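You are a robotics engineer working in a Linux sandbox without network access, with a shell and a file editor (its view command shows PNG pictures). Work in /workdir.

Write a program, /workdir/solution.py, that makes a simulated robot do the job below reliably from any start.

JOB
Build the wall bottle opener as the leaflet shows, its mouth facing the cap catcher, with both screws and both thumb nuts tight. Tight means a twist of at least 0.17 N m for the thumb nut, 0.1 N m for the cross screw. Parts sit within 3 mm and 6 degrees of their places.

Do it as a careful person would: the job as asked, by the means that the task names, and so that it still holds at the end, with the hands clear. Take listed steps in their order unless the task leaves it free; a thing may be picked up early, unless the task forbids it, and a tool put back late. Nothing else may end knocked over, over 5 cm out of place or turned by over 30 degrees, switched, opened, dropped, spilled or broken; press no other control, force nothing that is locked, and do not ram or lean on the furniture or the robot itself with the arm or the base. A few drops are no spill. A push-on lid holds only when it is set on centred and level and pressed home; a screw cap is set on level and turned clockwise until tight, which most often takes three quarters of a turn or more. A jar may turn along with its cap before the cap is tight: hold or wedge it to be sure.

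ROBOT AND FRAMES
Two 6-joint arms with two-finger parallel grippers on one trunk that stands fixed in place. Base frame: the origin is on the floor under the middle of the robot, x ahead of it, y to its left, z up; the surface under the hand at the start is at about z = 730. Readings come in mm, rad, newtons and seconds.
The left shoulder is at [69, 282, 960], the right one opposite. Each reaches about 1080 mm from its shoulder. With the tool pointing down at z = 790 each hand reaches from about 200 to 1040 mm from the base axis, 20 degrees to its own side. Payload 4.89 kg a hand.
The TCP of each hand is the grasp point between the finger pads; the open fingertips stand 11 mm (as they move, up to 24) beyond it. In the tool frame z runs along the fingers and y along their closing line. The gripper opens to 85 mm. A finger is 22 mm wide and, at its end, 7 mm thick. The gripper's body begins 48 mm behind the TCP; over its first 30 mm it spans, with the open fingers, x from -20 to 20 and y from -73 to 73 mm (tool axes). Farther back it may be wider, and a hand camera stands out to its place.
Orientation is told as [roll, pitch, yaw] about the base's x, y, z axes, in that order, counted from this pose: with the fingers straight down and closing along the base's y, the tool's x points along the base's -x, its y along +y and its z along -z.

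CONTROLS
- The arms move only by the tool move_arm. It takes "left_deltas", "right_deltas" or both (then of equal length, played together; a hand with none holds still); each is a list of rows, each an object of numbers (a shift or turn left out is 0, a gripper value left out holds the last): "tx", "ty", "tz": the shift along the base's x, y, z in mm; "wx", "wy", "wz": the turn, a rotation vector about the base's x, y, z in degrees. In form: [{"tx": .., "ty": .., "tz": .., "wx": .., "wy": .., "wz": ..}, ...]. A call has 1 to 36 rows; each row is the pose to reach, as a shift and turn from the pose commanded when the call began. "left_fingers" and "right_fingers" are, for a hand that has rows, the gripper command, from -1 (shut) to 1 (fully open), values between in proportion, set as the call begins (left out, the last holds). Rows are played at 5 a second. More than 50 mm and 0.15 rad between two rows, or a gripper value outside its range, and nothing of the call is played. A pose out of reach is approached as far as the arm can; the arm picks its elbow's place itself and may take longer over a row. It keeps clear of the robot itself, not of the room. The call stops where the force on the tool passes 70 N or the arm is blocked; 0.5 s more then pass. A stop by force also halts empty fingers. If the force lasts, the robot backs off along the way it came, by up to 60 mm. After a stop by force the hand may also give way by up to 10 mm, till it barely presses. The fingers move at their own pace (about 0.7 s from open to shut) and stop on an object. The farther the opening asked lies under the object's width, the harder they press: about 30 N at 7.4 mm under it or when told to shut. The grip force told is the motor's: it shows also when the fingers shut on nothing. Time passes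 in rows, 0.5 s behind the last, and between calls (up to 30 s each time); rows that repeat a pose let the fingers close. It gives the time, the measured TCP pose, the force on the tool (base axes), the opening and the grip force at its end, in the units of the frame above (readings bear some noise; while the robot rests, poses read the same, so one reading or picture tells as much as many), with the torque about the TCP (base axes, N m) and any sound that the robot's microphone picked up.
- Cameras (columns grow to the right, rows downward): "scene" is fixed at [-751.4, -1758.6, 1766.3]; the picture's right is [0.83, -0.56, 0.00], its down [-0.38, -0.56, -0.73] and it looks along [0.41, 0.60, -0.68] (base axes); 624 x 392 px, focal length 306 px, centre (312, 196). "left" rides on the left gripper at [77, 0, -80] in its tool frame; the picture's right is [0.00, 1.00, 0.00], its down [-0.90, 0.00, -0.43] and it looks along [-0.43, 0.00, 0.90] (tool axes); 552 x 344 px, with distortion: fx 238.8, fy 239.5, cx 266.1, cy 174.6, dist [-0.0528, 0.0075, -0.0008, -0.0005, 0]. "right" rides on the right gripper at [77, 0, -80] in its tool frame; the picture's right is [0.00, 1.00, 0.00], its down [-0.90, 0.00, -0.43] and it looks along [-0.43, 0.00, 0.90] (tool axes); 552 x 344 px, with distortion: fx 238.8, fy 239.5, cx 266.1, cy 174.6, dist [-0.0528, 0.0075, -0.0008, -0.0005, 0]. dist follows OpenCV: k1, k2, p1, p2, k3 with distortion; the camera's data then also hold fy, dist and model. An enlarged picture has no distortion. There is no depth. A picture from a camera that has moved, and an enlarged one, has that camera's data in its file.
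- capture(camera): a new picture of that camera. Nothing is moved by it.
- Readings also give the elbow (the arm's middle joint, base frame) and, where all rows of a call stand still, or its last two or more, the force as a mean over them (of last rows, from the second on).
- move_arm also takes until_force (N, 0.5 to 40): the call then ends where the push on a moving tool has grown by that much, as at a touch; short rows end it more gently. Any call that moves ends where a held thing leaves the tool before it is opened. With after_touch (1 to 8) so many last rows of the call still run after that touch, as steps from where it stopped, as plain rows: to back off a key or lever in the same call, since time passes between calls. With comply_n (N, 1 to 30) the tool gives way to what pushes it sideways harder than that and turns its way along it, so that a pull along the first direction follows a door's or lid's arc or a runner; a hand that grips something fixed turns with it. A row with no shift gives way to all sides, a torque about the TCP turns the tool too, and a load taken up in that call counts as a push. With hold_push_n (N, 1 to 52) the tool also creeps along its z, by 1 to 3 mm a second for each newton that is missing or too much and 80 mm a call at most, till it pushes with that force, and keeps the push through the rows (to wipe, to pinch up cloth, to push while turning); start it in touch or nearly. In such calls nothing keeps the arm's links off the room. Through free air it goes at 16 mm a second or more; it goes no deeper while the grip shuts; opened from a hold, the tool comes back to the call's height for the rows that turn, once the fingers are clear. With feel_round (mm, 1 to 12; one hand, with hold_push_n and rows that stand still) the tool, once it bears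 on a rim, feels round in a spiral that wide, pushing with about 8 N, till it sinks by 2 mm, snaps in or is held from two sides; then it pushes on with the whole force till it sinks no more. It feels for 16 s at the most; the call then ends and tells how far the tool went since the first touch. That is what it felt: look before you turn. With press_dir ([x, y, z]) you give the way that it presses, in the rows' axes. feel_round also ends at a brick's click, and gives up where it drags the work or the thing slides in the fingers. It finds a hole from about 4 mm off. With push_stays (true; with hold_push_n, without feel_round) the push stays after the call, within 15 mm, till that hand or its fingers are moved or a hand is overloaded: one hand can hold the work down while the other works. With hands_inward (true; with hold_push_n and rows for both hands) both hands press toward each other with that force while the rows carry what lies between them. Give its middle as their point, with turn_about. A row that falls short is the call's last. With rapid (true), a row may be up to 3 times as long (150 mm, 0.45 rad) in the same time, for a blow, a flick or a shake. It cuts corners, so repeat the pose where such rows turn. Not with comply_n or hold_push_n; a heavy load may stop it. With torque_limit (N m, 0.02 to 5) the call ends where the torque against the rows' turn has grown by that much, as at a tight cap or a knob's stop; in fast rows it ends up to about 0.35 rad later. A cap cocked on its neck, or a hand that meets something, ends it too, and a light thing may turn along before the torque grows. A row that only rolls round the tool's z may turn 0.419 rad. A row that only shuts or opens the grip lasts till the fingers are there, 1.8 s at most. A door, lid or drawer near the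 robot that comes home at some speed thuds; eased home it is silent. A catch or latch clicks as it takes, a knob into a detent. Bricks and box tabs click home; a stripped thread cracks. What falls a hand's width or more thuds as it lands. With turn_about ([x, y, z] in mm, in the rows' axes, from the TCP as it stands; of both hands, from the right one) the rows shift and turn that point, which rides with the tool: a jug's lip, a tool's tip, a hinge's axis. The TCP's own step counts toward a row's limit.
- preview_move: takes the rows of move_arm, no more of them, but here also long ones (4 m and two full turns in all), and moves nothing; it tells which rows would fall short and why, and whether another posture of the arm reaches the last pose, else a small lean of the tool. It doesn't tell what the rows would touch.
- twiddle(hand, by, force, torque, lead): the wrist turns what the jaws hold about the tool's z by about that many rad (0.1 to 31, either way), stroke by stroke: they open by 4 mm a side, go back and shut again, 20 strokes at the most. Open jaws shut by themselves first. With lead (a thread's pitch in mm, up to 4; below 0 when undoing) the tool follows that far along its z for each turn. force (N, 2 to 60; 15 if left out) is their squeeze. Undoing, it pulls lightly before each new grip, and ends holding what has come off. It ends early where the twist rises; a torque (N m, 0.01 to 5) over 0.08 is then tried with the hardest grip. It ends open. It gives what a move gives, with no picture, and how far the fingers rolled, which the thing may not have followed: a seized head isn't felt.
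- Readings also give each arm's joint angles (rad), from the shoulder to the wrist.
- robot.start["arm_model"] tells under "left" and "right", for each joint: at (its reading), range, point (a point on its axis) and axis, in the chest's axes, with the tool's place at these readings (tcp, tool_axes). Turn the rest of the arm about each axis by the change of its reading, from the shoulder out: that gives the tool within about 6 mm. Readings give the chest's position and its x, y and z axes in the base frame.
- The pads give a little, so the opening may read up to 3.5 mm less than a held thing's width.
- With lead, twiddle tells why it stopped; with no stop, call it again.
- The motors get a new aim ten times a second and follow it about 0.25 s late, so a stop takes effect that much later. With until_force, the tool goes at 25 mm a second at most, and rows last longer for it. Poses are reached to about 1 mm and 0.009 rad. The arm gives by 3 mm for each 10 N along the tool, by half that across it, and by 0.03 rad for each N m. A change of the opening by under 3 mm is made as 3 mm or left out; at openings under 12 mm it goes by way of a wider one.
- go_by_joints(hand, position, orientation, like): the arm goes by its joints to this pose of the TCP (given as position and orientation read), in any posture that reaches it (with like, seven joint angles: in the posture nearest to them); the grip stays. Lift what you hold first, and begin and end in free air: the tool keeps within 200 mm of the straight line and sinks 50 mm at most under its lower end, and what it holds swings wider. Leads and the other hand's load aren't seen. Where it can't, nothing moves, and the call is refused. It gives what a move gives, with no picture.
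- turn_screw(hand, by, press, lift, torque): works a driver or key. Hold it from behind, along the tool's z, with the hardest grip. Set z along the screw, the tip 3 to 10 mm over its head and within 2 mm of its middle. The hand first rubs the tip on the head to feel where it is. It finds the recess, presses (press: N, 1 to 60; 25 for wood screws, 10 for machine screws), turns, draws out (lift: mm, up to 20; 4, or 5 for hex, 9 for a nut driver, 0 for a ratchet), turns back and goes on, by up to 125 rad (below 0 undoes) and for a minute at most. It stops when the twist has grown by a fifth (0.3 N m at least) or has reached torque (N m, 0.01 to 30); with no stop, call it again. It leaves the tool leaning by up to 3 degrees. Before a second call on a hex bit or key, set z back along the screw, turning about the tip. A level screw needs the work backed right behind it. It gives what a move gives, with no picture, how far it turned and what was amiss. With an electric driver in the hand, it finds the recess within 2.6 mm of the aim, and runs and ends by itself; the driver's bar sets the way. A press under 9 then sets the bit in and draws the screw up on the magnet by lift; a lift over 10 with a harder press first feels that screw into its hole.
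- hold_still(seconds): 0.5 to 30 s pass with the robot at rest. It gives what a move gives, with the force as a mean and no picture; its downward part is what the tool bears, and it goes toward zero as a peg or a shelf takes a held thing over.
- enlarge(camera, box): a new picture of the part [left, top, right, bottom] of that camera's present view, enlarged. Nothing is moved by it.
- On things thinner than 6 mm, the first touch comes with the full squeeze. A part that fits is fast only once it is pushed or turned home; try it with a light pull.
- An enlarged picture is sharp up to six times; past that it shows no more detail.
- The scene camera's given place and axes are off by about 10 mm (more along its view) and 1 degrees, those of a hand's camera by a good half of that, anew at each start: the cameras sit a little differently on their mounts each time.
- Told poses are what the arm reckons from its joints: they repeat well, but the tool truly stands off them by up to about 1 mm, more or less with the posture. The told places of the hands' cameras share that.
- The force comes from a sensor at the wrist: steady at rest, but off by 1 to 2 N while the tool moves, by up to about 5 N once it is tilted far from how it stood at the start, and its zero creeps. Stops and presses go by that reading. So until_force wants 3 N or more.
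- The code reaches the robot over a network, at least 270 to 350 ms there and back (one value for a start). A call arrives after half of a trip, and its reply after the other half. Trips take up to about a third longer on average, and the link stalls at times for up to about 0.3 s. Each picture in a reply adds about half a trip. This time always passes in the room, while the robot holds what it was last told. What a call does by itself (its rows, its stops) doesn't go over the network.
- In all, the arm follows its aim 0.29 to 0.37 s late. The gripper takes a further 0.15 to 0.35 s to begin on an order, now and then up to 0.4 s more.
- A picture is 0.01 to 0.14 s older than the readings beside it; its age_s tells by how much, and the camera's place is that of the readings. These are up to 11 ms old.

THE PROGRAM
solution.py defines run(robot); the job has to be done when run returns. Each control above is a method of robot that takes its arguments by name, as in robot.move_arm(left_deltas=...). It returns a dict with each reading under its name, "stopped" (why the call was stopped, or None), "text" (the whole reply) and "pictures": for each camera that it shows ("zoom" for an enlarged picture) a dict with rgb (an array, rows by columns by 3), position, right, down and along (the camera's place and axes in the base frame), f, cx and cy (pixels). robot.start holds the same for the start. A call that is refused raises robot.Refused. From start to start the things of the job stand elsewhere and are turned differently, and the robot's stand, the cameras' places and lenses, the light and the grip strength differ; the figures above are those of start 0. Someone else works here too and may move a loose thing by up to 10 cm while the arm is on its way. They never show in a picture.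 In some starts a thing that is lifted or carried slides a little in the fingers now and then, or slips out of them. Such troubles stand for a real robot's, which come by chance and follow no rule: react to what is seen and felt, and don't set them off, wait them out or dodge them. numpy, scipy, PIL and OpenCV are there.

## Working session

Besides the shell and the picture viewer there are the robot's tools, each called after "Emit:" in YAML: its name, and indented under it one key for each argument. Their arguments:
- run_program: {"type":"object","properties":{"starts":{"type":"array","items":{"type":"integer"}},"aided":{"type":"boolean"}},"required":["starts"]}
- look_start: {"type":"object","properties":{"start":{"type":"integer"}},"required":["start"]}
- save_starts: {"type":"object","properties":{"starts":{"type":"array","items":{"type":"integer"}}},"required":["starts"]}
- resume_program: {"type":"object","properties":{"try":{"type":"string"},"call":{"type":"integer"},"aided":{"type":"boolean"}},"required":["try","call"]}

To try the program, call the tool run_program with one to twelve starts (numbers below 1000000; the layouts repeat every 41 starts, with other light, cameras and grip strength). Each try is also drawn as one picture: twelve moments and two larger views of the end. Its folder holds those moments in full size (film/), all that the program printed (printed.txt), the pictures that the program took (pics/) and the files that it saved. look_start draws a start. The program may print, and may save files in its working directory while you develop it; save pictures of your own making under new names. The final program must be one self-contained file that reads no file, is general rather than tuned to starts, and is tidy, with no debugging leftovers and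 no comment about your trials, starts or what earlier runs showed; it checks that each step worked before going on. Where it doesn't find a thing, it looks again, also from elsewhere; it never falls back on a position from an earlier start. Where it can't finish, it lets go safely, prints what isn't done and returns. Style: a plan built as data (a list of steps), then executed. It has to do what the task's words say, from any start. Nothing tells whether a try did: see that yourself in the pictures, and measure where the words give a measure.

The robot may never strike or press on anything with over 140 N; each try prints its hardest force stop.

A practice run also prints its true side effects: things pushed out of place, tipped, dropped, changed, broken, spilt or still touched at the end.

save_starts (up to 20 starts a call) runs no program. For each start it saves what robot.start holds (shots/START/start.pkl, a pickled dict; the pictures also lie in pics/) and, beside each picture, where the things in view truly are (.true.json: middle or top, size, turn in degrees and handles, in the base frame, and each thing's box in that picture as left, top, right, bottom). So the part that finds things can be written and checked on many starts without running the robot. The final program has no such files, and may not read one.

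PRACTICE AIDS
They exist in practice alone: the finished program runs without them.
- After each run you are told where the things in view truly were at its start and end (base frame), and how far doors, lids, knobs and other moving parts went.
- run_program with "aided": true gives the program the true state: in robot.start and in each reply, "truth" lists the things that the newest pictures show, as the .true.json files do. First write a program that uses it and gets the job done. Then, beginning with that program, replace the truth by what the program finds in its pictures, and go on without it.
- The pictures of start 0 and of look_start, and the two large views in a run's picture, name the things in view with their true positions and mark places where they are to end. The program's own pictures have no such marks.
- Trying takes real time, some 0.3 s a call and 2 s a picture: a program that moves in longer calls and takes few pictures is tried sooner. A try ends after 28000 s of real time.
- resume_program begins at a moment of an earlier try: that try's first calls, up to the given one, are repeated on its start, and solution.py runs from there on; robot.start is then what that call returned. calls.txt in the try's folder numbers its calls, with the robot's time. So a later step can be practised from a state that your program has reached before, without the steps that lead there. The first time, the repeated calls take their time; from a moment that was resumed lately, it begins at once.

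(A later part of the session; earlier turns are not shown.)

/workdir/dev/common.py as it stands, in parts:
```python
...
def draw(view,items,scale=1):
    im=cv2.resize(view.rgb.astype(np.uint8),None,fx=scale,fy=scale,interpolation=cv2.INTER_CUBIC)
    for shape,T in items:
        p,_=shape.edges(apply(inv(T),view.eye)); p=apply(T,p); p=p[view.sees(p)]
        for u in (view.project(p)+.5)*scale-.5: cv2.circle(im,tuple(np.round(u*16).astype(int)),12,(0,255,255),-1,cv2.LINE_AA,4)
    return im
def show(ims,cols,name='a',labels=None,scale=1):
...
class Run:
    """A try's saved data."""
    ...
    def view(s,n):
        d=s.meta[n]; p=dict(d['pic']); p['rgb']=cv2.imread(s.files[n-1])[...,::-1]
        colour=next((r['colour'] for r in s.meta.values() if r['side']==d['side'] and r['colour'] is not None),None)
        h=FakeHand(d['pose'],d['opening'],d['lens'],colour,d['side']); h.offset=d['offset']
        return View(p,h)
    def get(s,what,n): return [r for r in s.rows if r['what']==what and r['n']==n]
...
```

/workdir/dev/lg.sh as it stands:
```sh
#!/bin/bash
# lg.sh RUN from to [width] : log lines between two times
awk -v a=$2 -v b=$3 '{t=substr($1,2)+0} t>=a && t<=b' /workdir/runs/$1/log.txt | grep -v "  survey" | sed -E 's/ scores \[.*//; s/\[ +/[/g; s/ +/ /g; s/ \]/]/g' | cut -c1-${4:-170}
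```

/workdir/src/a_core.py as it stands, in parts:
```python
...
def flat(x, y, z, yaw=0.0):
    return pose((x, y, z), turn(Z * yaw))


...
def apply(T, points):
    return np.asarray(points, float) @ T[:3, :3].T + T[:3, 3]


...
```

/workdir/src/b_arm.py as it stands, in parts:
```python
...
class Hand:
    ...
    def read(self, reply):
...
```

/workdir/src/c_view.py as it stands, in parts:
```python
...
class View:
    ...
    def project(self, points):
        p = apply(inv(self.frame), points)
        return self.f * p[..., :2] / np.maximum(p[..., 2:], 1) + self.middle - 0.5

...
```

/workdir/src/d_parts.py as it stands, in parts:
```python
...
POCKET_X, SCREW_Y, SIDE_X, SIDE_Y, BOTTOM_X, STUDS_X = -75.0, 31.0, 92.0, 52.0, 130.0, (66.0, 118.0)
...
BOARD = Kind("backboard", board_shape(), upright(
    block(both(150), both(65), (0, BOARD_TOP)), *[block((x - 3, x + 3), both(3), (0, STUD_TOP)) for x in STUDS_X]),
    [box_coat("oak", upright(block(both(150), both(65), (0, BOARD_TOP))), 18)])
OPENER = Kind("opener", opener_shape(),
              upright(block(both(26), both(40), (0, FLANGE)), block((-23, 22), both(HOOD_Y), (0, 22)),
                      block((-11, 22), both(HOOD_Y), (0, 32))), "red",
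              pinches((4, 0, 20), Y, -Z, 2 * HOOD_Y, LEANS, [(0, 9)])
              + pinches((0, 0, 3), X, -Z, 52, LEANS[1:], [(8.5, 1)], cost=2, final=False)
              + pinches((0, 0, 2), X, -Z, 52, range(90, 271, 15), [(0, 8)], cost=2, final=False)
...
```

Emit:
run_program:
  starts: [41,43,46,50,55,58,61,66,67,69,73,78]
  aided: true

```text
start 41: the program ran to its end; ended at 2763 s after 828 calls; force stops 0; side effects: none; picture: runs/022_start41/film.png
truly, at the start (base frame, mm): oak backboard middle [744.0, 70.0, 771.0], turned -90.0 degrees; notched catcher side middle [615.0, -180.0, 766.0], turned -75.0 degrees; notched catcher side middle [627.0, -227.0, 766.0], turned -75.0 degrees; catcher bottom middle [640.0, -273.0, 762.0], turned -75.0 degrees; front slat middle [779.0, -195.0, 736.0], turned -35.0 degrees; front slat middle [849.0, -324.0, 736.0], turned -69.0 degrees; cast opener middle [544.0, 289.0, 746.0], turned 145.0 degrees; thumb nut middle [907.0, -14.0, 737.0], turned 29.0 degrees; thumb nut middle [616.0, 22.0, 737.0], turned 97.0 degrees; cross screw middle [758.0, 319.0, 734.0], turned 104.0 degrees; panel rack middle [627.0, -227.0, 743.0], turned -75.0 degrees
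truly, at the end (base frame, mm): oak backboard middle [739.0, 67.0, 771.0], turned -89.0 degrees; notched catcher side middle [688.0, -25.0, 772.0], turned 1.0 degrees; notched catcher side middle [792.0, -25.0, 772.0], turned 1.0 degrees; catcher bottom middle [740.0, -63.0, 768.0], turned -89.0 degrees; front slat middle [740.0, 1.0, 800.0], turned -90.0 degrees; front slat middle [741.0, -51.0, 800.0], turned -89.0 degrees; cast opener middle [739.0, 142.0, 763.0], turned -89.0 degrees; thumb nut middle [740.0, -51.0, 813.0], turned 150.0 degrees; thumb nut middle [740.0, 1.0, 813.0], turned -90.0 degrees; backing square middle [663.0, 640.0, 736.0], turned -90.0 degrees; maple bottle opener middle [623.0, -765.0, 741.0], turned -90.0 degrees; opener blank middle [718.0, 558.0, 741.0], turned 0.0 degrees; walnut bottle opener middle [623.0, -845.0, 741.0], turned -90.0 degrees; heel block middle [748.0, 640.0, 743.0], turned -90.0 degrees
Could not set the first screw in its hole: the screw slipped out of the fingers.
Could not set the second screw in its hole: the fingers missed the screw.
Could not drive the first screw tight: the screwdriver slipped out of the fingers.
Could not drive the first screw tight: the fingers missed the screwdriver.
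Could not drive the first screw tight: the left hand fell short by 6 mm (None).
Could not drive the first screw tight: the left hand fell short by 19 mm (None).
Could not drive the first screw tight: the screw would not go tight.
Could not drive the second screw tight: the left hand fell short by 4 mm (None).
The bottle opener is built.

start 43: the program ran to its end; ended at 1726 s after 537 calls; force stops 0; side effects: none; picture: runs/022_start43/film.png
truly, at the start (base frame, mm): oak backboard middle [742.0, -43.0, 771.0], turned -178.0 degrees; notched catcher side middle [729.0, -209.0, 766.0], turned -90.0 degrees; notched catcher side middle [729.0, -257.0, 766.0], turned -90.0 degrees; catcher bottom middle [728.0, -305.0, 762.0], turned -90.0 degrees; front slat middle [881.0, -220.0, 736.0], turned -98.0 degrees; front slat middle [954.0, -465.0, 736.0], turned -174.0 degrees; cast opener middle [624.0, 103.0, 746.0], turned -103.0 degrees; thumb nut middle [973.0, 172.0, 737.0], turned -21.0 degrees; thumb nut middle [986.0, -33.0, 740.0], turned -155.0 degrees; cross screw middle [814.0, -152.0, 734.0], turned 111.0 degrees; cross screw middle [732.0, -159.0, 734.0], turned 103.0 degrees; panel rack middle [729.0, -257.0, 743.0], turned -90.0 degrees; cross screwdriver middle [813.0, 165.0, 745.0], turned 34.0 degrees
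truly, at the end (base frame, mm): oak backboard middle [745.0, -49.0, 771.0], turned -177.0 degrees; notched catcher side middle [656.0, -106.0, 772.0], turned -87.0 degrees; notched catcher side middle [650.0, -2.0, 772.0], turned -87.0 degrees; catcher bottom middle [615.0, -56.0, 768.0], turned 3.0 degrees; front slat middle [678.0, -53.0, 800.0], turned 3.0 degrees; front slat middle [627.0, -55.0, 800.0], turned 3.0 degrees; cast opener middle [819.0, -44.0, 763.0], turned -177.0 degrees; thumb nut middle [679.0, -53.0, 813.0], turned 140.0 degrees; thumb nut middle [627.0, -56.0, 813.0], turned -12.0 degrees; cross screw middle [821.0, -75.0, 748.0], turned 81.0 degrees; cross screw middle [818.0, -13.0, 748.0], turned -96.0 degrees; backing square middle [713.0, 540.0, 736.0], turned -90.0 degrees
The bottle opener is built.

start 46: the program ran to its end; ended at 756 s after 357 calls; force stops 0; side effects: none; picture: runs/022_start46/film.png
truly, at the start (base frame, mm): oak backboard middle [617.0, 71.0, 771.0], turned 79.0 degrees; notched catcher side middle [639.0, -150.0, 766.0], turned -78.0 degrees; notched catcher side middle [649.0, -197.0, 766.0], turned -78.0 degrees; catcher bottom middle [660.0, -244.0, 762.0], turned -78.0 degrees; front slat middle [852.0, -140.0, 736.0], turned -93.0 degrees; front slat middle [807.0, -289.0, 736.0], turned 84.0 degrees; cast opener middle [799.0, 291.0, 746.0], turned -141.0 degrees; thumb nut middle [870.0, -88.0, 737.0], turned 165.0 degrees; thumb nut middle [709.0, 283.0, 737.0], turned -92.0 degrees; cross screw middle [829.0, 175.0, 734.0], turned 76.0 degrees; cross screw middle [846.0, 106.0, 734.0], turned -13.0 degrees; panel rack middle [649.0, -197.0, 743.0], turned -78.0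 degrees; cross screwdriver middle [774.0, 388.0, 745.0], turned -5.0 degrees; screw block middle [863.0, 180.0, 741.0], turned -90.0 degrees; opener blank middle [668.0, 558.0, 741.0], turned 0.0 degrees
truly, at the end (base frame, mm): oak backboard middle [622.0, 74.0, 771.0], turned 78.0 degrees; notched catcher side middle [639.0, -150.0, 766.0], turned -78.0 degrees; notched catcher side middle [649.0, -197.0, 766.0], turned -78.0 degrees; catcher bottom middle [660.0, -244.0, 762.0], turned -78.0 degrees; front slat middle [852.0, -140.0, 736.0], turned -93.0 degrees; front slat middle [807.0, -289.0, 736.0], turned 84.0 degrees; cast opener middle [607.0, 1.0, 763.0], turned 78.0 degrees; thumb nut middle [870.0, -88.0, 737.0], turned 165.0 degrees; thumb nut middle [709.0, 283.0, 737.0], turned -92.0 degrees; cross screw middle [829.0, 175.0, 734.0], turned 76.0 degrees; cross screw middle [637.0, -5.0, 754.0], turned 5.0 degrees; backing square middle [613.0, 640.0, 736.0], turned -90.0 degrees; maple bottle opener middle [573.0, -765.0, 741.0], turned -90.0 degrees; opener blank middle [668.0, 558.0, 741.0], turned 0.0 degrees; heel block middle [698.0, 640.0, 743.0], turned -90.0 degrees; walnut bottle opener middle [573.0, -845.0, 741.0], turned -90.0 degrees
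Could not seat the opener in its pocket: the opener is not in its place.
Could not seat the opener in its pocket: the opener is not in its place.
Could not seat the opener in its pocket: the opener is not in its place.
Could not seat the opener in its pocket: the opener is not in its place.
Could not seat the opener in its pocket: the opener is not in its place.
Could not set the second screw in its hole: the fingers missed the screw.
Could not set the second screw in its hole: the fingers missed the screw.
Could not set the second screw in its hole: the fingers missed the screw.
Could not set the second screw in its hole: the fingers missed the screw.
Could not set the second screw in its hole: the fingers missed the screw.
Could not set the second screw in its hole: row 1 steps farther than a row can; nothing moved.
Could not set the second screw in its hole: the screw is not where it was seen.
Could not set the second screw in its hole: the screw is not where it was seen.
Not done: set the second screw in its hole; drive the first screw tight; drive the second screw tight; stand the first side panel in its groove; stand the second side panel in its groove; stand the bottom panel in its groove; lay the first slat over its stud; lay the second slat over its stud; run the first thumb nut tight; run the second thumb nut tight.

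start 50: the program ran to its end; ended at 1329 s after 433 calls; force stops 0; side effects: none; picture: runs/022_start50/film.png
truly, at the start (base frame, mm): oak backboard middle [614.0, 72.0, 771.0], turned 170.0 degrees; notched catcher side middle [688.0, -117.0, 766.0], turned -66.0 degrees; notched catcher side middle [707.0, -161.0, 766.0], turned -66.0 degrees; catcher bottom middle [727.0, -205.0, 762.0], turned -66.0 degrees; front slat middle [760.0, -280.0, 736.0], turned -90.0 degrees; front slat middle [858.0, -375.0, 736.0], turned -154.0 degrees; cast opener middle [731.0, 236.0, 746.0], turned 39.0 degrees; thumb nut middle [870.0, -365.0, 749.0], turned -71.0 degrees; thumb nut middle [583.0, -140.0, 737.0], turned -28.0 degrees; cross screw middle [606.0, 314.0, 734.0], turned -178.0 degrees; maple bottle opener middle [573.0, -815.0, 741.0], turned -90.0 degrees; walnut bottle opener middle [573.0, -895.0, 741.0], turned -90.0 degrees; cross screwdriver middle [766.0, 351.0, 745.0], turned 3.0 degrees; screw block middle [863.0, 130.0, 741.0], turned -90.0 degrees
truly, at the end (base frame, mm): oak backboard middle [614.0, 64.0, 771.0], turned 167.0 degrees; notched catcher side middle [688.0, -117.0, 766.0], turned -66.0 degrees; notched catcher side middle [707.0, -161.0, 766.0], turned -66.0 degrees; catcher bottom middle [727.0, -205.0, 762.0], turned -66.0 degrees; front slat middle [760.0, -280.0, 736.0], turned -90.0 degrees; front slat middle [858.0, -375.0, 736.0], turned -154.0 degrees; cast opener middle [687.0, 47.0, 763.0], turned 167.0 degrees; thumb nut middle [870.0, -365.0, 749.0], turned -71.0 degrees; thumb nut middle [583.0, -140.0, 737.0], turned -28.0 degrees; cross screw middle [694.0, 77.0, 748.0], turned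 -161.0 degrees; backing square middle [613.0, 590.0, 736.0], turned -90.0 degrees; maple bottle opener middle [573.0, -815.0, 741.0], turned -90.0 degrees; opener blank middle [668.0, 508.0, 741.0], turned 0.0 degrees; heel block middle [698.0, 590.0, 743.0], turned -90.0 degrees; jig base middle [678.0, 800.0, 771.0], turned -90.0 degrees; walnut bottle opener middle [573.0, -895.0, 741.0], turned -90.0 degrees
Could not drive the first screw tight: the fingers missed the screwdriver.
Could not drive the first screw tight: the screw would not go tight.
Could not drive the first screw tight: the screw is not in its place.
Could not set the first screw in its hole: there is no way to take the screw.
Could not set the first screw in its hole: there is no way to take the screw.
Could not set the first screw in its hole: there is no way to take the screw.
Could not set the first screw in its hole: there is no way to take the screw.
Could not set the first screw in its hole: there is no way to take the screw.
Could not set the first screw in its hole: there is no way to take the screw.
Could not set the first screw in its hole: there is no way to take the screw.
Not done: set the first screw in its hole; drive the first screw tight; drive the second screw tight; stand the first side panel in its groove; stand the second side panel in its groove; stand the bottom panel in its groove; lay the first slat over its stud; lay the second slat over its stud; run the first thumb nut tight; run the second thumb nut tight.

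start 55: the program ran to its end; ended at 1350 s after 512 calls; force stops 0; side effects: wall driver is still touched; picture: runs/022_start55/film.png
truly, at the start (base frame, mm): oak backboard middle [806.0, -97.0, 771.0], turned -177.0 degrees; notched catcher side middle [774.0, -263.0, 766.0], turned -80.0 degrees; notched catcher side middle [782.0, -310.0, 766.0], turned -80.0 degrees; catcher bottom middle [791.0, -357.0, 762.0], turned -80.0 degrees; front slat middle [941.0, -253.0, 736.0], turned 105.0 degrees; front slat middle [956.0, -476.0, 736.0], turned 47.0 degrees; cast opener middle [696.0, 104.0, 746.0], turned 161.0 degrees; thumb nut middle [914.0, 86.0, 737.0], turned -108.0 degrees; thumb nut middle [1038.0, -183.0, 737.0], turned 161.0 degrees; cross screw middle [977.0, 168.0, 734.0], turned 108.0 degrees; cross screw middle [867.0, 171.0, 734.0], turned -161.0 degrees; panel rack middle [782.0, -310.0, 743.0], turned -80.0 degrees; opener blank middle [818.0, 458.0, 741.0], turned 0.0 degrees; cross screwdriver middle [972.0, 302.0, 745.0], turned 25.0 degrees; backing square middle [763.0, 540.0, 736.0], turned -90.0 degrees; heel block middle [848.0, 540.0, 743.0], turned -90.0 degrees
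truly, at the end (base frame, mm): oak backboard middle [797.0, -124.0, 771.0], turned 175.0 degrees; notched catcher side middle [774.0, -263.0, 766.0], turned -80.0 degrees; notched catcher side middle [782.0, -310.0, 766.0], turned -80.0 degrees; catcher bottom middle [791.0, -357.0, 762.0], turned -80.0 degrees; front slat middle [941.0, -253.0, 736.0], turned 105.0 degrees; front slat middle [956.0, -476.0, 736.0], turned 47.0 degrees; cast opener middle [871.0, -131.0, 763.0], turned 175.0 degrees; thumb nut middle [914.0, 86.0, 737.0], turned -108.0 degrees; thumb nut middle [1038.0, -183.0, 737.0], turned 161.0 degrees; cross screw middle [869.0, -161.0, 748.0], turned 43.0 degrees; cross screw middle [874.0, -100.0, 748.0], turned -114.0 degrees; cross screwdriver middle [581.0, 49.0, 870.0], turned 88.0 degrees; panel rack middle [782.0, -310.0, 743.0], turned -80.0 degrees
Could not put the screwdriver back: the fingers missed the screwdriver.
Could not put the screwdriver back: the fingers missed the screwdriver.
Could not put the screwdriver back: the fingers missed the screwdriver.
Could not put the screwdriver back: the fingers missed the screwdriver.
Could not put the screwdriver back: the fingers missed the screwdriver.
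Could not put the screwdriver back: the fingers missed the screwdriver.
Could not put the screwdriver back: the fingers missed the screwdriver.
Could not put the screwdriver back: the fingers missed the screwdriver.
Could not stand the first side panel in its groove: the fingers missed the screwdriver.
Could not stand the first side panel in its groove: the fingers missed the screwdriver.
Could not stand the first side panel in its groove: the fingers missed the screwdriver.
Could not stand the first side panel in its groove: the fingers missed the screwdriver.
Could not stand the first side panel in its groove: the fingers missed the screwdriver.
Could not stand the first side panel in its groove: the fingers missed the screwdriver.
Could not stand the first side panel in its groove: the fingers missed the screwdriver.
Could not stand the first side panel in its groove: the fingers missed the screwdriver.
Not done: put the screwdriver back; stand the first side panel in its groove; stand the second side panel in its groove; stand the bottom panel in its groove; lay the first slat over its stud; lay the second slat over its stud; run the first thumb nut tight; run the second thumb nut tight.

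start 58: the program ran to its end; ended at 2528 s after 784 calls; force stops 0; side effects: none; picture: runs/022_start58/film.png
truly, at the start (base frame, mm): oak backboard middle [817.0, -43.0, 771.0], turned -91.0 degrees; notched catcher side middle [736.0, -268.0, 766.0], turned -87.0 degrees; notched catcher side middle [739.0, -316.0, 766.0], turned -87.0 degrees; catcher bottom middle [741.0, -364.0, 762.0], turned -87.0 degrees; front slat middle [884.0, -426.0, 736.0], turned 144.0 degrees; front slat middle [926.0, -285.0, 736.0], turned -108.0 degrees; cast opener middle [1018.0, 207.0, 746.0], turned -130.0 degrees; thumb nut middle [708.0, 61.0, 737.0], turned 148.0 degrees; thumb nut middle [679.0, -49.0, 737.0], turned -138.0 degrees; cross screw middle [857.0, 208.0, 734.0], turned -139.0 degrees; cross screw middle [893.0, -227.0, 734.0], turned -46.0 degrees; cross screwdriver middle [744.0, 297.0, 745.0], turned 25.0 degrees; panel rack middle [739.0, -316.0, 743.0], turned -87.0 degrees; opener blank middle [768.0, 458.0, 741.0], turned 0.0 degrees; screw block middle [963.0, 80.0, 741.0], turned -90.0 degrees
truly, at the end (base frame, mm): oak backboard middle [783.0, -39.0, 771.0], turned -83.0 degrees; notched catcher side middle [742.0, -136.0, 772.0], turned 6.0 degrees; notched catcher side middle [845.0, -124.0, 772.0], turned 6.0 degrees; catcher bottom middle [798.0, -168.0, 768.0], turned -83.0 degrees; front slat middle [790.0, -105.0, 800.0], turned 96.0 degrees; front slat middle [796.0, -156.0, 800.0], turned -83.0 degrees; cast opener middle [775.0, 35.0, 763.0], turned -83.0 degrees; thumb nut middle [797.0, -156.0, 813.0], turned 95.0 degrees; thumb nut middle [791.0, -104.0, 813.0], turned 35.0 degrees; cross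 screw middle [744.0, 32.0, 748.0], turned -1.0 degrees; cross screw middle [805.0, 39.0, 748.0], turned 131.0 degrees; backing square middle [713.0, 540.0, 736.0], turned -90.0 degrees
Could not seat the opener in its pocket: the opener slipped out of the fingers.
Could not seat the opener in its pocket: the right hand fell short by 697 mm (stopped in row 1 (right hand): the held thing left the tool; the commanded pose is now the measured one).
Could not set the second screw in its hole: the fingers missed the screw.
Could not set the second screw in its hole: the screw slipped out of the fingers.
Could not set the second screw in its hole: the left hand has no way there.
Could not drive the second screw tight: the screwdriver slipped out of the fingers.
Could not drive the second screw tight: the fingers missed the screwdriver.
Could not run the second thumb nut tight: the thumb nut slipped out of the fingers.
The bottle opener is built.

start 61: the program ran to its end; ended at 2670 s after 929 calls; force stops 0; side effects: none; picture: runs/022_start61/film.png
truly, at the start (base frame, mm): oak backboard middle [793.0, -63.0, 771.0], turned 84.0 degrees; notched catcher side middle [757.0, -291.0, 766.0], turned -108.0 degrees; notched catcher side middle [743.0, -336.0, 766.0], turned -108.0 degrees; catcher bottom middle [728.0, -382.0, 762.0], turned -108.0 degrees; front slat middle [943.0, -237.0, 736.0], turned -21.0 degrees; front slat middle [896.0, -465.0, 736.0], turned -132.0 degrees; cast opener middle [640.0, 100.0, 746.0], turned -19.0 degrees; thumb nut middle [994.0, 177.0, 737.0], turned -40.0 degrees; thumb nut middle [910.0, 84.0, 737.0], turned 95.0 degrees; cross screw middle [904.0, 151.0, 734.0], turned 102.0 degrees; cross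 screw middle [952.0, -223.0, 746.0], turned -124.0 degrees; panel rack middle [743.0, -336.0, 743.0], turned -108.0 degrees; cross screwdriver middle [771.0, 284.0, 745.0], turned 35.0 degrees; opener blank middle [768.0, 458.0, 741.0], turned 0.0 degrees
truly, at the end (base frame, mm): oak backboard middle [792.0, -58.0, 771.0], turned 84.0 degrees; notched catcher side middle [750.0, 39.0, 772.0], turned -5.0 degrees; notched catcher side middle [853.0, 29.0, 772.0], turned -6.0 degrees; catcher bottom middle [805.0, 72.0, 768.0], turned -96.0 degrees; front slat middle [943.0, -237.0, 736.0], turned -21.0 degrees; front slat middle [896.0, -465.0, 736.0], turned -132.0 degrees; cast opener middle [785.0, -133.0, 763.0], turned 85.0 degrees; thumb nut middle [994.0, 177.0, 737.0], turned -40.0 degrees; thumb nut middle [910.0, 84.0, 737.0], turned 95.0 degrees; cross screw middle [754.0, -130.0, 748.0], turned -72.0 degrees; backing square middle [713.0, 540.0, 736.0], turned -90.0 degrees
Could not seat the opener in its pocket: the opener is not where it was seen.
Could not set the first screw in its hole: the screw is not in its place.
Could not drive the second screw tight: the fingers missed the screwdriver.
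Could not drive the second screw tight: the screw would not go tight.
Could not drive the second screw tight: the screw would not go tight.
Could not stand the bottom panel in its groove: the bottom panel is not in its place.
Could not stand the bottom panel in its groove: the bottom panel is not to be found.
Could not stand the bottom panel in its groove: the bottom panel is not to be found.
Could not stand the bottom panel in its groove: the bottom panel is not where it was seen.
Could not stand the bottom panel in its groove: the bottom panel is not to be found.
Could not stand the bottom panel in its groove: the bottom panel is not to be found.
Could not stand the bottom panel in its groove: the fingers met something above the bottom panel.
Could not stand the bottom panel in its groove: the bottom panel is not to be found.
Not done: stand the bottom panel in its groove; lay the first slat over its stud; lay the second slat over its stud; run the first thumb nut tight; run the second thumb nut tight.

start 66: the program ran to its end; ended at 2160 s after 656 calls; force stops 0; side effects: none; picture: runs/022_start66/film.png
truly, at the start (base frame, mm): oak backboard middle [655.0, 249.0, 771.0], turned -163.0 degrees; notched catcher side middle [722.0, -58.0, 766.0], turned -110.0 degrees; notched catcher side middle [705.0, -103.0, 766.0], turned -110.0 degrees; catcher bottom middle [689.0, -148.0, 762.0], turned -110.0 degrees; front slat middle [808.0, 36.0, 736.0], turned -178.0 degrees; front slat middle [850.0, -218.0, 736.0], turned -45.0 degrees; cast opener middle [662.0, 48.0, 746.0], turned -133.0 degrees; thumb nut middle [819.0, -111.0, 737.0], turned 92.0 degrees; thumb nut middle [872.0, -124.0, 737.0], turned 140.0 degrees;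 cross screw middle [835.0, 57.0, 734.0], turned 123.0 degrees; cross screw middle [847.0, -3.0, 734.0], turned -51.0 degrees; cross screwdriver middle [718.0, 454.0, 745.0], turned -30.0 degrees; opener blank middle [718.0, 608.0, 741.0], turned 0.0 degrees; panel rack middle [705.0, -103.0, 743.0], turned -110.0 degrees; heel block middle [748.0, 690.0, 743.0], turned -90.0 degrees; backing square middle [663.0, 690.0, 736.0], turned -90.0 degrees
truly, at the end (base frame, mm): oak backboard middle [663.0, 235.0, 771.0], turned -165.0 degrees; notched catcher side middle [722.0, -58.0, 766.0], turned -110.0 degrees; notched catcher side middle [705.0, -103.0, 766.0], turned -110.0 degrees; catcher bottom middle [689.0, -148.0, 762.0], turned -110.0 degrees; front slat middle [808.0, 36.0, 736.0], turned -178.0 degrees; front slat middle [850.0, -218.0, 736.0], turned -45.0 degrees; cast opener middle [735.0, 254.0, 763.0], turned -165.0 degrees; thumb nut middle [819.0, -111.0, 737.0], turned 92.0 degrees; thumb nut middle [872.0, -124.0, 737.0], turned 140.0 degrees; cross screw middle [727.0, 285.0, 748.0], turned -110.0 degrees; cross screw middle [743.0, 225.0, 750.0], turned 56.0 degrees; maple bottle opener middle [623.0, -715.0, 741.0], turned -90.0 degrees; backing square middle [663.0, 690.0, 736.0], turned -90.0 degrees; walnut bottle opener middle [623.0, -795.0, 741.0], turned -90.0 degrees; opener blank middle [718.0, 608.0, 741.0], turned 0.0 degrees; heel block middle [748.0, 690.0, 743.0], turned -90.0 degrees
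Could not seat the opener in its pocket: the opener is not in its place.
Could not seat the opener in its pocket: the opener is not in its place.
Could not drive the first screw tight: the fingers missed the screwdriver.
Could not drive the first screw tight: the left hand fell short by 4 mm (None).
Could not drive the first screw tight: the left hand fell short by 4 mm (None).
Could not drive the first screw tight: the left hand fell short by 6 mm (None).
Could not drive the first screw tight: the left hand fell short by 6 mm (None).
Could not drive the second screw tight: the left hand fell short by 7 mm (None).
Could not drive the second screw tight: the left hand fell short by 4 mm (None).
Could not drive the second screw tight: the left hand fell short by 5 mm (None).
Could not drive the second screw tight: the left hand fell short by 5 mm (None).
Could not drive the second screw tight: the left hand fell short by 5 mm (None).
Could not drive the second screw tight: the left hand fell short by 5 mm (None).
Could not drive the second screw tight: the left hand fell short by 5 mm (None).
Could not drive the second screw tight: the left hand fell short by 5 mm (None).
Not done: drive the second screw tight; put the screwdriver back; stand the first side panel in its groove; stand the second side panel in its groove; stand the bottom panel in its groove; lay the first slat over its stud; lay the second slat over its stud; run the first thumb nut tight; run the second thumb nut tight.

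start 67: the program ran to its end; ended at 1660 s after 701 calls; force stops 0; side effects: none; picture: runs/022_start67/film.png
truly, at the start (base frame, mm): oak backboard middle [629.0, 113.0, 771.0], turned 129.0 degrees; notched catcher side middle [782.0, -165.0, 766.0], turned -122.0 degrees; notched catcher side middle [756.0, -205.0, 766.0], turned -122.0 degrees; catcher bottom middle [731.0, -246.0, 762.0], turned -122.0 degrees; front slat middle [858.0, -77.0, 736.0], turned -82.0 degrees; front slat middle [1080.0, -166.0, 736.0], turned 164.0 degrees; cast opener middle [610.0, 323.0, 746.0], turned -89.0 degrees; thumb nut middle [879.0, -102.0, 740.0], turned 35.0 degrees; thumb nut middle [801.0, 307.0, 737.0], turned 167.0 degrees; cross screw middle [836.0, -13.0, 734.0], turned 2.0 degrees; cross screw middle [821.0, 62.0, 734.0], turned -168.0 degrees; cross screwdriver middle [837.0, 466.0, 745.0], turned -4.0 degrees; opener blank middle [718.0, 608.0, 741.0], turned 0.0 degrees; maple bottle opener middle [623.0, -715.0, 741.0], turned -90.0 degrees; screw block middle [913.0, 230.0, 741.0], turned -90.0 degrees
truly, at the end (base frame, mm): oak backboard middle [631.0, 115.0, 771.0], turned 129.0 degrees; notched catcher side middle [533.0, 154.0, 772.0], turned 39.0 degrees; notched catcher side middle [614.0, 219.0, 772.0], turned -141.0 degrees; catcher bottom middle [549.0, 216.0, 768.0], turned -51.0 degrees; front slat middle [858.0, -77.0, 736.0], turned -82.0 degrees; front slat middle [1080.0, -166.0, 736.0], turned 164.0 degrees; cast opener middle [678.0, 57.0, 763.0], turned 129.0 degrees; thumb nut middle [879.0, -102.0, 740.0], turned 35.0 degrees; thumb nut middle [801.0, 307.0, 737.0], turned 167.0 degrees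; cross screw middle [654.0, 38.0, 748.0], turned -5.0 degrees; cross screw middle [702.0, 76.0, 748.0], turned -153.0 degrees; maple bottle opener middle [623.0, -715.0, 741.0], turned -90.0 degrees; backing square middle [663.0, 690.0, 736.0], turned -90.0 degrees; walnut bottle opener middle [623.0, -795.0, 741.0], turned -90.0 degrees; opener blank middle [718.0, 608.0, 741.0], turned 0.0 degrees; heel block middle [748.0, 690.0, 743.0], turned -90.0 degrees
Could not put the screwdriver back: the fingers missed the screwdriver.
Could not put the screwdriver back: the fingers missed the screwdriver.
Could not put the screwdriver back: the fingers missed the screwdriver.
Could not put the screwdriver back: the fingers missed the screwdriver.
Could not put the screwdriver back: the fingers missed the screwdriver.
Could not put the screwdriver back: the fingers missed the screwdriver.
Could not put the screwdriver back: the fingers missed the screwdriver.
Could not stand the first side panel in its groove: the right hand has no way there.
Could not stand the bottom panel in its groove: the bottom panel is not in its place.
Could not stand the bottom panel in its groove: the bottom panel is not to be found.
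Could not stand the bottom panel in its groove: the bottom panel is not to be found.
Could not stand the bottom panel in its groove: the bottom panel is not to be found.
Could not stand the bottom panel in its groove: the bottom panel is not to be found.
Could not stand the bottom panel in its groove: the bottom panel is not to be found.
Could not stand the bottom panel in its groove: the bottom panel is not to be found.
Could not stand the bottom panel in its groove: the bottom panel is not to be found.
Not done: stand the bottom panel in its groove; lay the first slat over its stud; lay the second slat over its stud; run the first thumb nut tight; run the second thumb nut tight.

start 69: the program ran to its end; ended at 1930 s after 633 calls; force stops 0; side effects: none; picture: runs/022_start69/film.png
truly, at the start (base frame, mm): oak backboard middle [690.0, 202.0, 771.0], turned -1.0 degrees; notched catcher side middle [608.0, -85.0, 766.0], turned -64.0 degrees; notched catcher side middle [629.0, -128.0, 766.0], turned -64.0 degrees; catcher bottom middle [650.0, -171.0, 762.0], turned -64.0 degrees; front slat middle [755.0, -313.0, 736.0], turned 9.0 degrees; front slat middle [896.0, -91.0, 736.0], turned -12.0 degrees; cast opener middle [750.0, 345.0, 746.0], turned -59.0 degrees; thumb nut middle [861.0, 312.0, 737.0], turned 51.0 degrees; thumb nut middle [827.0, 18.0, 737.0], turned 138.0 degrees; cross screw middle [910.0, -57.0, 746.0], turned 95.0 degrees; cross screw middle [903.0, 352.0, 734.0], turned 124.0 degrees; panel rack middle [629.0, -128.0, 743.0], turned -64.0 degrees; cross screwdriver middle [763.0, 438.0, 745.0], turned -2.0 degrees
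truly, at the end (base frame, mm): oak backboard middle [694.0, 202.0, 771.0], turned 0.0 degrees; notched catcher side middle [786.0, 149.0, 772.0], turned -90.0 degrees; notched catcher side middle [787.0, 254.0, 772.0], turned -90.0 degrees; catcher bottom middle [825.0, 201.0, 768.0], turned -180.0 degrees; front slat middle [761.0, 202.0, 800.0], turned 0.0 degrees; front slat middle [812.0, 202.0, 800.0], turned 180.0 degrees; cast opener middle [619.0, 202.0, 763.0], turned 0.0 degrees; thumb nut middle [812.0, 202.0, 813.0], turned -106.0 degrees; thumb nut middle [760.0, 202.0, 813.0], turned -34.0 degrees; maple bottle opener middle [623.0, -715.0, 741.0], turned -90.0 degrees; backing square middle [663.0, 690.0, 736.0], turned -90.0 degrees; walnut bottle opener middle [623.0, -795.0, 741.0], turned -90.0 degrees; opener blank middle [718.0, 608.0, 741.0], turned 0.0 degrees; heel block middle [748.0, 690.0, 743.0], turned -90.0 degrees
Could not seat the opener in its pocket: the opener is not in its place.
Could not seat the opener in its pocket: the opener is not in its place.
Could not seat the opener in its pocket: the opener is not in its place.
Could not set the first screw in its hole: the screw slipped out of the fingers.
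Could not drive the second screw tight: the right hand fell short by 5 mm (None).
Could not drive the second screw tight: the right hand fell short by 5 mm (None).
Could not drive the second screw tight: the right hand fell short by 25 mm (None).
Could not lay the first slat over its stud: the slat slipped out of the fingers.
The bottle opener is built.

start 73: the program ran to its end; ended at 546 s after 254 calls; force stops 0; side effects: none; picture: runs/022_start73/film.png
truly, at the start (base frame, mm): oak backboard middle [597.0, -86.0, 771.0], turned 36.0 degrees; notched catcher side middle [607.0, -295.0, 766.0], turned -60.0 degrees; notched catcher side middle [631.0, -336.0, 766.0], turned -60.0 degrees; catcher bottom middle [656.0, -378.0, 762.0], turned -60.0 degrees; front slat middle [864.0, -389.0, 736.0], turned 160.0 degrees; front slat middle [844.0, -192.0, 736.0], turned 88.0 degrees; cast opener middle [534.0, 146.0, 746.0], turned 41.0 degrees; thumb nut middle [854.0, -165.0, 740.0], turned 88.0 degrees; thumb nut middle [843.0, -234.0, 737.0], turned -111.0 degrees; cross screw middle [832.0, -1.0, 734.0], turned -141.0 degrees; cross screw middle [760.0, 126.0, 734.0], turned -173.0 degrees; panel rack middle [631.0, -336.0, 743.0], turned -60.0 degrees; cross screwdriver middle [645.0, 299.0, 745.0], turned -36.0 degrees; screw block middle [863.0, 80.0, 741.0], turned -90.0 degrees; nut board middle [863.0, -80.0, 743.0], turned -90.0 degrees
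truly, at the end (base frame, mm): oak backboard middle [602.0, -71.0, 771.0], turned 35.0 degrees; notched catcher side middle [607.0, -295.0, 766.0], turned -60.0 degrees; notched catcher side middle [631.0, -336.0, 766.0], turned -60.0 degrees; catcher bottom middle [656.0, -378.0, 762.0], turned -60.0 degrees; front slat middle [864.0, -389.0, 736.0], turned 160.0 degrees; front slat middle [844.0, -192.0, 736.0], turned 88.0 degrees; cast opener middle [541.0, -115.0, 763.0], turned 36.0 degrees; thumb nut middle [843.0, -234.0, 737.0], turned -111.0 degrees; cross screw middle [832.0, -1.0, 734.0], turned -141.0 degrees; cross screw middle [760.0, 126.0, 734.0], turned -173.0 degrees; backing square middle [613.0, 540.0, 736.0], turned -90.0 degrees; heel block middle [698.0, 540.0, 743.0], turned -90.0 degrees; opener blank middle [668.0, 458.0, 741.0], turned 0.0 degrees; jig base middle [678.0, 750.0, 771.0], turned -90.0 degrees; maple bottle opener middle [573.0, -865.0, 741.0], turned -90.0 degrees; panel rack middle [631.0, -336.0, 743.0], turned -60.0 degrees
Could not seat the opener in its pocket: the opener is not in its place.
Could not seat the opener in its pocket: the opener is not in its place.
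Could not seat the opener in its pocket: the opener is not in its place.
Could not seat the opener in its pocket: the opener is not in its place.
Could not seat the opener in its pocket: the opener is not in its place.
Could not seat the opener in its pocket: the opener is not in its place.
Could not seat the opener in its pocket: the opener is not in its place.
Could not seat the opener in its pocket: the opener is not in its place.
Not done: seat the opener in its pocket; set the first screw in its hole; set the second screw in its hole; drive the first screw tight; drive the second screw tight; stand the first side panel in its groove; stand the second side panel in its groove; stand the bottom panel in its groove; lay the first slat over its stud; lay the second slat over its stud; run the first thumb nut tight; run the second thumb nut tight.

start 78: the program ran to its end; ended at 1907 s after 603 calls; force stops 0; side effects: none; picture: runs/022_start78/film.png
truly, at the start (base frame, mm): oak backboard middle [718.0, 0.0, 771.0], turned -90.0 degrees; notched catcher side middle [614.0, -225.0, 766.0], turned -108.0 degrees; notched catcher side middle [599.0, -271.0, 766.0], turned -108.0 degrees; catcher bottom middle [584.0, -316.0, 762.0], turned -108.0 degrees; front slat middle [861.0, -244.0, 736.0], turned 23.0 degrees; front slat middle [769.0, -245.0, 736.0], turned -174.0 degrees; cast opener middle [515.0, 50.0, 746.0], turned -114.0 degrees; thumb nut middle [845.0, -122.0, 737.0], turned -48.0 degrees; thumb nut middle [917.0, -37.0, 742.0], turned -102.0 degrees; cross screw middle [740.0, 171.0, 734.0], turned -14.0 degrees; cross screw middle [812.0, -71.0, 734.0], turned 69.0 degrees; panel rack middle [599.0, -271.0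, 743.0], turned -108.0 degrees; screw block middle [863.0, 130.0, 741.0], turned -90.0 degrees; cross screwdriver middle [819.0, 357.0, 745.0], turned 34.0 degrees
truly, at the end (base frame, mm): oak backboard middle [713.0, 5.0, 771.0], turned -90.0 degrees; notched catcher side middle [764.0, -88.0, 772.0], turned 180.0 degrees; notched catcher side middle [660.0, -87.0, 772.0], turned 180.0 degrees; catcher bottom middle [713.0, -125.0, 768.0], turned -90.0 degrees; front slat middle [712.0, -113.0, 800.0], turned 90.0 degrees; front slat middle [712.0, -61.0, 800.0], turned -91.0 degrees; cast opener middle [714.0, 79.0, 763.0], turned -90.0 degrees; thumb nut middle [713.0, -61.0, 813.0], turned 130.0 degrees; thumb nut middle [712.0, -113.0, 813.0], turned 66.0 degrees; cross screw middle [682.0, 80.0, 748.0], turned -17.0 degrees; backing square middle [613.0, 590.0, 736.0], turned -90.0 degrees; maple bottle opener middle [573.0, -815.0, 741.0], turned -90.0 degrees; opener blank middle [668.0, 508.0, 741.0], turned 0.0 degrees; heel block middle [698.0, 590.0, 743.0], turned -90.0 degrees; jig base middle [678.0, 800.0, 771.0], turned -90.0 degrees; walnut bottle opener middle [573.0, -895.0, 741.0], turned -90.0 degrees
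The bottle opener is built.
```

```bash
cd /workdir
dev/lg.sh 022_start73 84 330 190
```

```text
[106s v22] recognised opener left support 0.92 fill 0.69 at [535. 146. 746.] err [0.7 0.3 0.] yaw 1 tilt 0/0
[106s v22] leg opener right grip 0 last lean 0
[118s v23] last look opener support 0.84 209 moved [0.05 0.39 0.22] err [0.7 0.7 0.2] yaw 1 tilt 0/0
[126s v23] grasp opener right opening 42.0 of 40.6 force [-2.08 0.31 0.26]
[128s v24] load opener support 0.9 138 slid [0.02 -0.13 -0.44] [0.2 0.93 -0.24] err [0.1 -0.3 -0.3] yaw 1 tilt 1/0
[133s v25] board backboard support 1.0 205 moved [-0.68 1.13 -0.05] err [-0.3 1.1 -0.1] yaw 1 tilt 0/0
[133s v26] load opener support 0.87 138 slid [0.07 0.06 -0.1] [0.09 0.45 -0.08] err [0.3 0.5 0.] yaw 1 tilt 4/3
[136s v27] board backboard support 1.0 222 moved [0.47 -0.05 -0.16] err [0.2 1.1 -0.2] yaw 1 tilt 0/0
[136s v28] load opener support 0.87 139 slid [0.01 0.02 -0.07] [0.05 0.39 0.02] err [0.9 0.5 -0.2] yaw 1 tilt 4/3
[143s v29] load opener support 0.85 106 slid [-0.12 -0.11 0.03] [-0.1 0.42 -0.15] err [0.8 0.4 0.2] yaw 1 tilt 0/2
[143s v29] press_in opener 3.0 0 highest 1.53 at [1.17 0.56 1.39] force [1.3 5.9 3.3]
[158s v31] board backboard support 1.0 605 moved [0.36 1.68 -0.12] err [-0.4 0.8 -0.3] yaw 1 tilt 0/0
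[158s v31] confirm opener support 0.77 406 off [-0.46 -0.41 1.92] [1.02 -1.24 0.28] err [-0. -0.4 1.6] yaw 1 tilt 2/0
[158s v31] SETBACK Setback('the opener is not in its place') confirm:1925 < leave:1933 < seat_part:1949
[158s v31] STEP seat the opener in its pocket cpu 20
[169s v33] recognised opener right support 0.85 fill 0.86 at [537. -129. 765.] err [-0. -0.7 1.6] yaw 1 tilt 2/0
[169s v33] leg opener right grip 0 last lean 2
[173s v34] last look opener support 0.81 175 moved [-0.21 -0.29 -0.02] err [-0.2 -1. 1.6] yaw 1 tilt 2/0
[181s v34] grasp opener right opening 42.0 of 40.6 force [-0.22 0.31 0.55]
[182s v35] load opener support 0.88 140 slid [-1.16 -0.12 1.] [0.2 3.02 -0.11] err [0.8 -0.4 0.3] yaw 1 tilt 1/0
[185s v36] board backboard support 1.0 223 moved [0.14 0.29 0.12] err [-0.3 0.7 -0.2] yaw 1 tilt 0/0
[185s v37] load opener support 0.86 139 slid [0.04 0.05 0.] [0.06 0.22 0.02] err [-0.2 -0.4 -0.3] yaw 0 tilt 4/3
[192s v38] load opener support 0.88 105 slid [-0.09 -0.05 0.01] [0.1 0.41 -0.39] err [0.9 -0.1 -0.] yaw 1 tilt 0/1
[192s v38] press_in opener 3.0 0 highest 1.36 at [0.81 0.63 1.17] force [-0.2 4.4 3.]
[207s v40] board backboard support 0.92 605 moved [0.32 0.89 0.05] err [0.1 0.6 -0.2] yaw 0 tilt 0/0
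[207s v40] confirm opener support 0.84 413 off [-0.4 -0.58 2.08] [1.34 -0.99 0.32] err [-0.6 -0.6 1.9] yaw 1 tilt 2/0
[207s v40] SETBACK Setback('the opener is not in its place') confirm:1925 < leave:1933 < seat_part:1949
[207s v40] STEP seat the opener in its pocket cpu 25
[218s v42] recognised opener right support 0.9 fill 0.85 at [538. -127. 766.] err [-0.4 -0. 2.8] yaw 1 tilt 0/0
[218s v42] leg opener right grip 0 last lean 0
[221s v43] last look opener support 0.63 177 moved [-0.69 -1.12 -0.07] err [-1.1 -1.2 2.8] yaw 1 tilt 0/0
[229s v43] grasp opener right opening 42.0 of 40.6 force [-0.74 0.64 0.45]
[231s v44] load opener support 0.85 137 slid [-1.78 -0.06 2.2] [0.13 1.86 -0.29] err [0.3 -0.5 0.2] yaw 1 tilt 2/0
[234s v45] board backboard support 1.0 222 moved [0.31 -0.05 -0.04] err [0.2 1.1 -0.2] yaw 1 tilt 0/0
[234s v46] load opener support 0.85 137 slid [0.01 -0.01 -0.] [-0.02 0.12 -0.01] err [0.4 -0. -0.1] yaw 1 tilt 4/2
[240s v47] load opener support 0.84 104 slid [-0.05 -0.03 -0.05] [0.11 0.42 -0.09] err [0.3 0. 0.] yaw 1 tilt 0/1
[240s v47] press_in opener 3.0 0 highest 1.48 at [1.08 1.13 1.23] force [0.5 5.6 3.9]
[255s v49] board backboard support 0.93 607 moved [0.19 1.67 -0.24] err [-0.6 0.8 -0.4] yaw 0 tilt 0/0
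[255s v49] confirm opener support 0.76 406 off [-0.4 -0.43 2.01] [1.12 -1.1 0.21] err [-0.4 -0.1 1.6] yaw 1 tilt 2/0
[255s v49] SETBACK Setback('the opener is not in its place') confirm:1925 < leave:1933 < seat_part:1949
[255s v49] STEP seat the opener in its pocket cpu 29
[266s v51] recognised opener right support 0.93 fill 0.85 at [538. -125. 765.] err [-0.4 -0.3 1.6] yaw 1 tilt 2/0
[266s v51] leg opener right grip 0 last lean 2
[270s v52] last look opener support 0.81 175 moved [-0.06 -0.68 -0.03] err [-0.5 -0.9 1.5] yaw 1 tilt 2/0
[278s v52] grasp opener right opening 42.3 of 40.6 force [-0.66 0.04 0.6]
[280s v53] load opener support 0.85 143 slid [-1.19 -0.12 3.27] [0.25 2.2 -0.35] err [0.4 -0.2 -0.5] yaw 1 tilt 1/1
[283s v54] board backboard support 1.0 223 moved [0.31 0.37 0.08] err [-0.4 1. -0.4] yaw 1 tilt 0/0
[283s v55] load opener support 0.82 143 slid [0.04 0.04 -0.01] [0.07 0.25 0.02] err [-0. 0.6 -0.1] yaw 0 tilt 4/3
[290s v56] load opener support 0.85 110 slid [-0.14 -0.06 0.04] [-0.15 0.24 -0.21] err [0.8 -0.1 0.3] yaw 1 tilt 0/2
[290s v56] press_in opener 3.0 0 highest 1.82 at [1.16 0.97 1.63] force [-1. 4.4 5.9]
[305s v58] board backboard support 1.0 604 moved [0.42 1.75 0.13] err [-0.9 0.8 -0.2] yaw 0 tilt 0/0
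[305s v58] confirm opener support 0.82 417 off [-0.6 -0.48 2.25] [1.13 -1.08 0.27] err [0.1 -0.2 2.] yaw 1 tilt 2/0
[305s v58] SETBACK Setback('the opener is not in its place') confirm:1925 < leave:1933 < seat_part:1949
[305s v58] STEP seat the opener in its pocket cpu 34
[316s v60] recognised opener right support 0.84 fill 0.85 at [538. -123. 766.] err [0.3 0. 2.8] yaw 1 tilt 0/0
[316s v60] leg opener right grip 0 last lean 0
[319s v61] last look opener support 0.63 177 moved [-0.34 -0.88 -0.05] err [-0.1 -0.9 2.7] yaw 0 tilt 0/0
[327s v61] grasp opener right opening 42.0 of 40.6 force [-0.74 -0.06 0.95]
[329s v62] load opener support 0.84 137 slid [-1.39 -0.13 2.05] [0.22 1.69 -0.29] err [0.2 0. 0.1] yaw 1 tilt 2/0
```

```bash
cd /workdir && cat > /tmp/t.py <<'E'
exec(open('/workdir/dev/common.py').read())
r=Run('022_start73'); ims=[]
B=[x for x in r.get('best',31) if x['kind']=='backboard'][0]['pose']; O=[x for x in r.get('best',31) if x['kind']=='opener'][0]['pose']
for n in (30,31):
    v=r.view(n); v.screens=[(B@T,[b]) for T,b in BOARD.bulk]
    c=v.project(apply(O,OPENER.middle)).astype(int)
    for T in (B@flat(POCKET_X,0,17),O):
        im=draw(v,[(OPENER.shape,T)],3); ims.append(im[max(c[1]*3-300,0):c[1]*3+300,max(c[0]*3-380,0):c[0]*3+380])
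show(ims,2)
E
python3 /tmp/t.py
```

```text
(no output)
```

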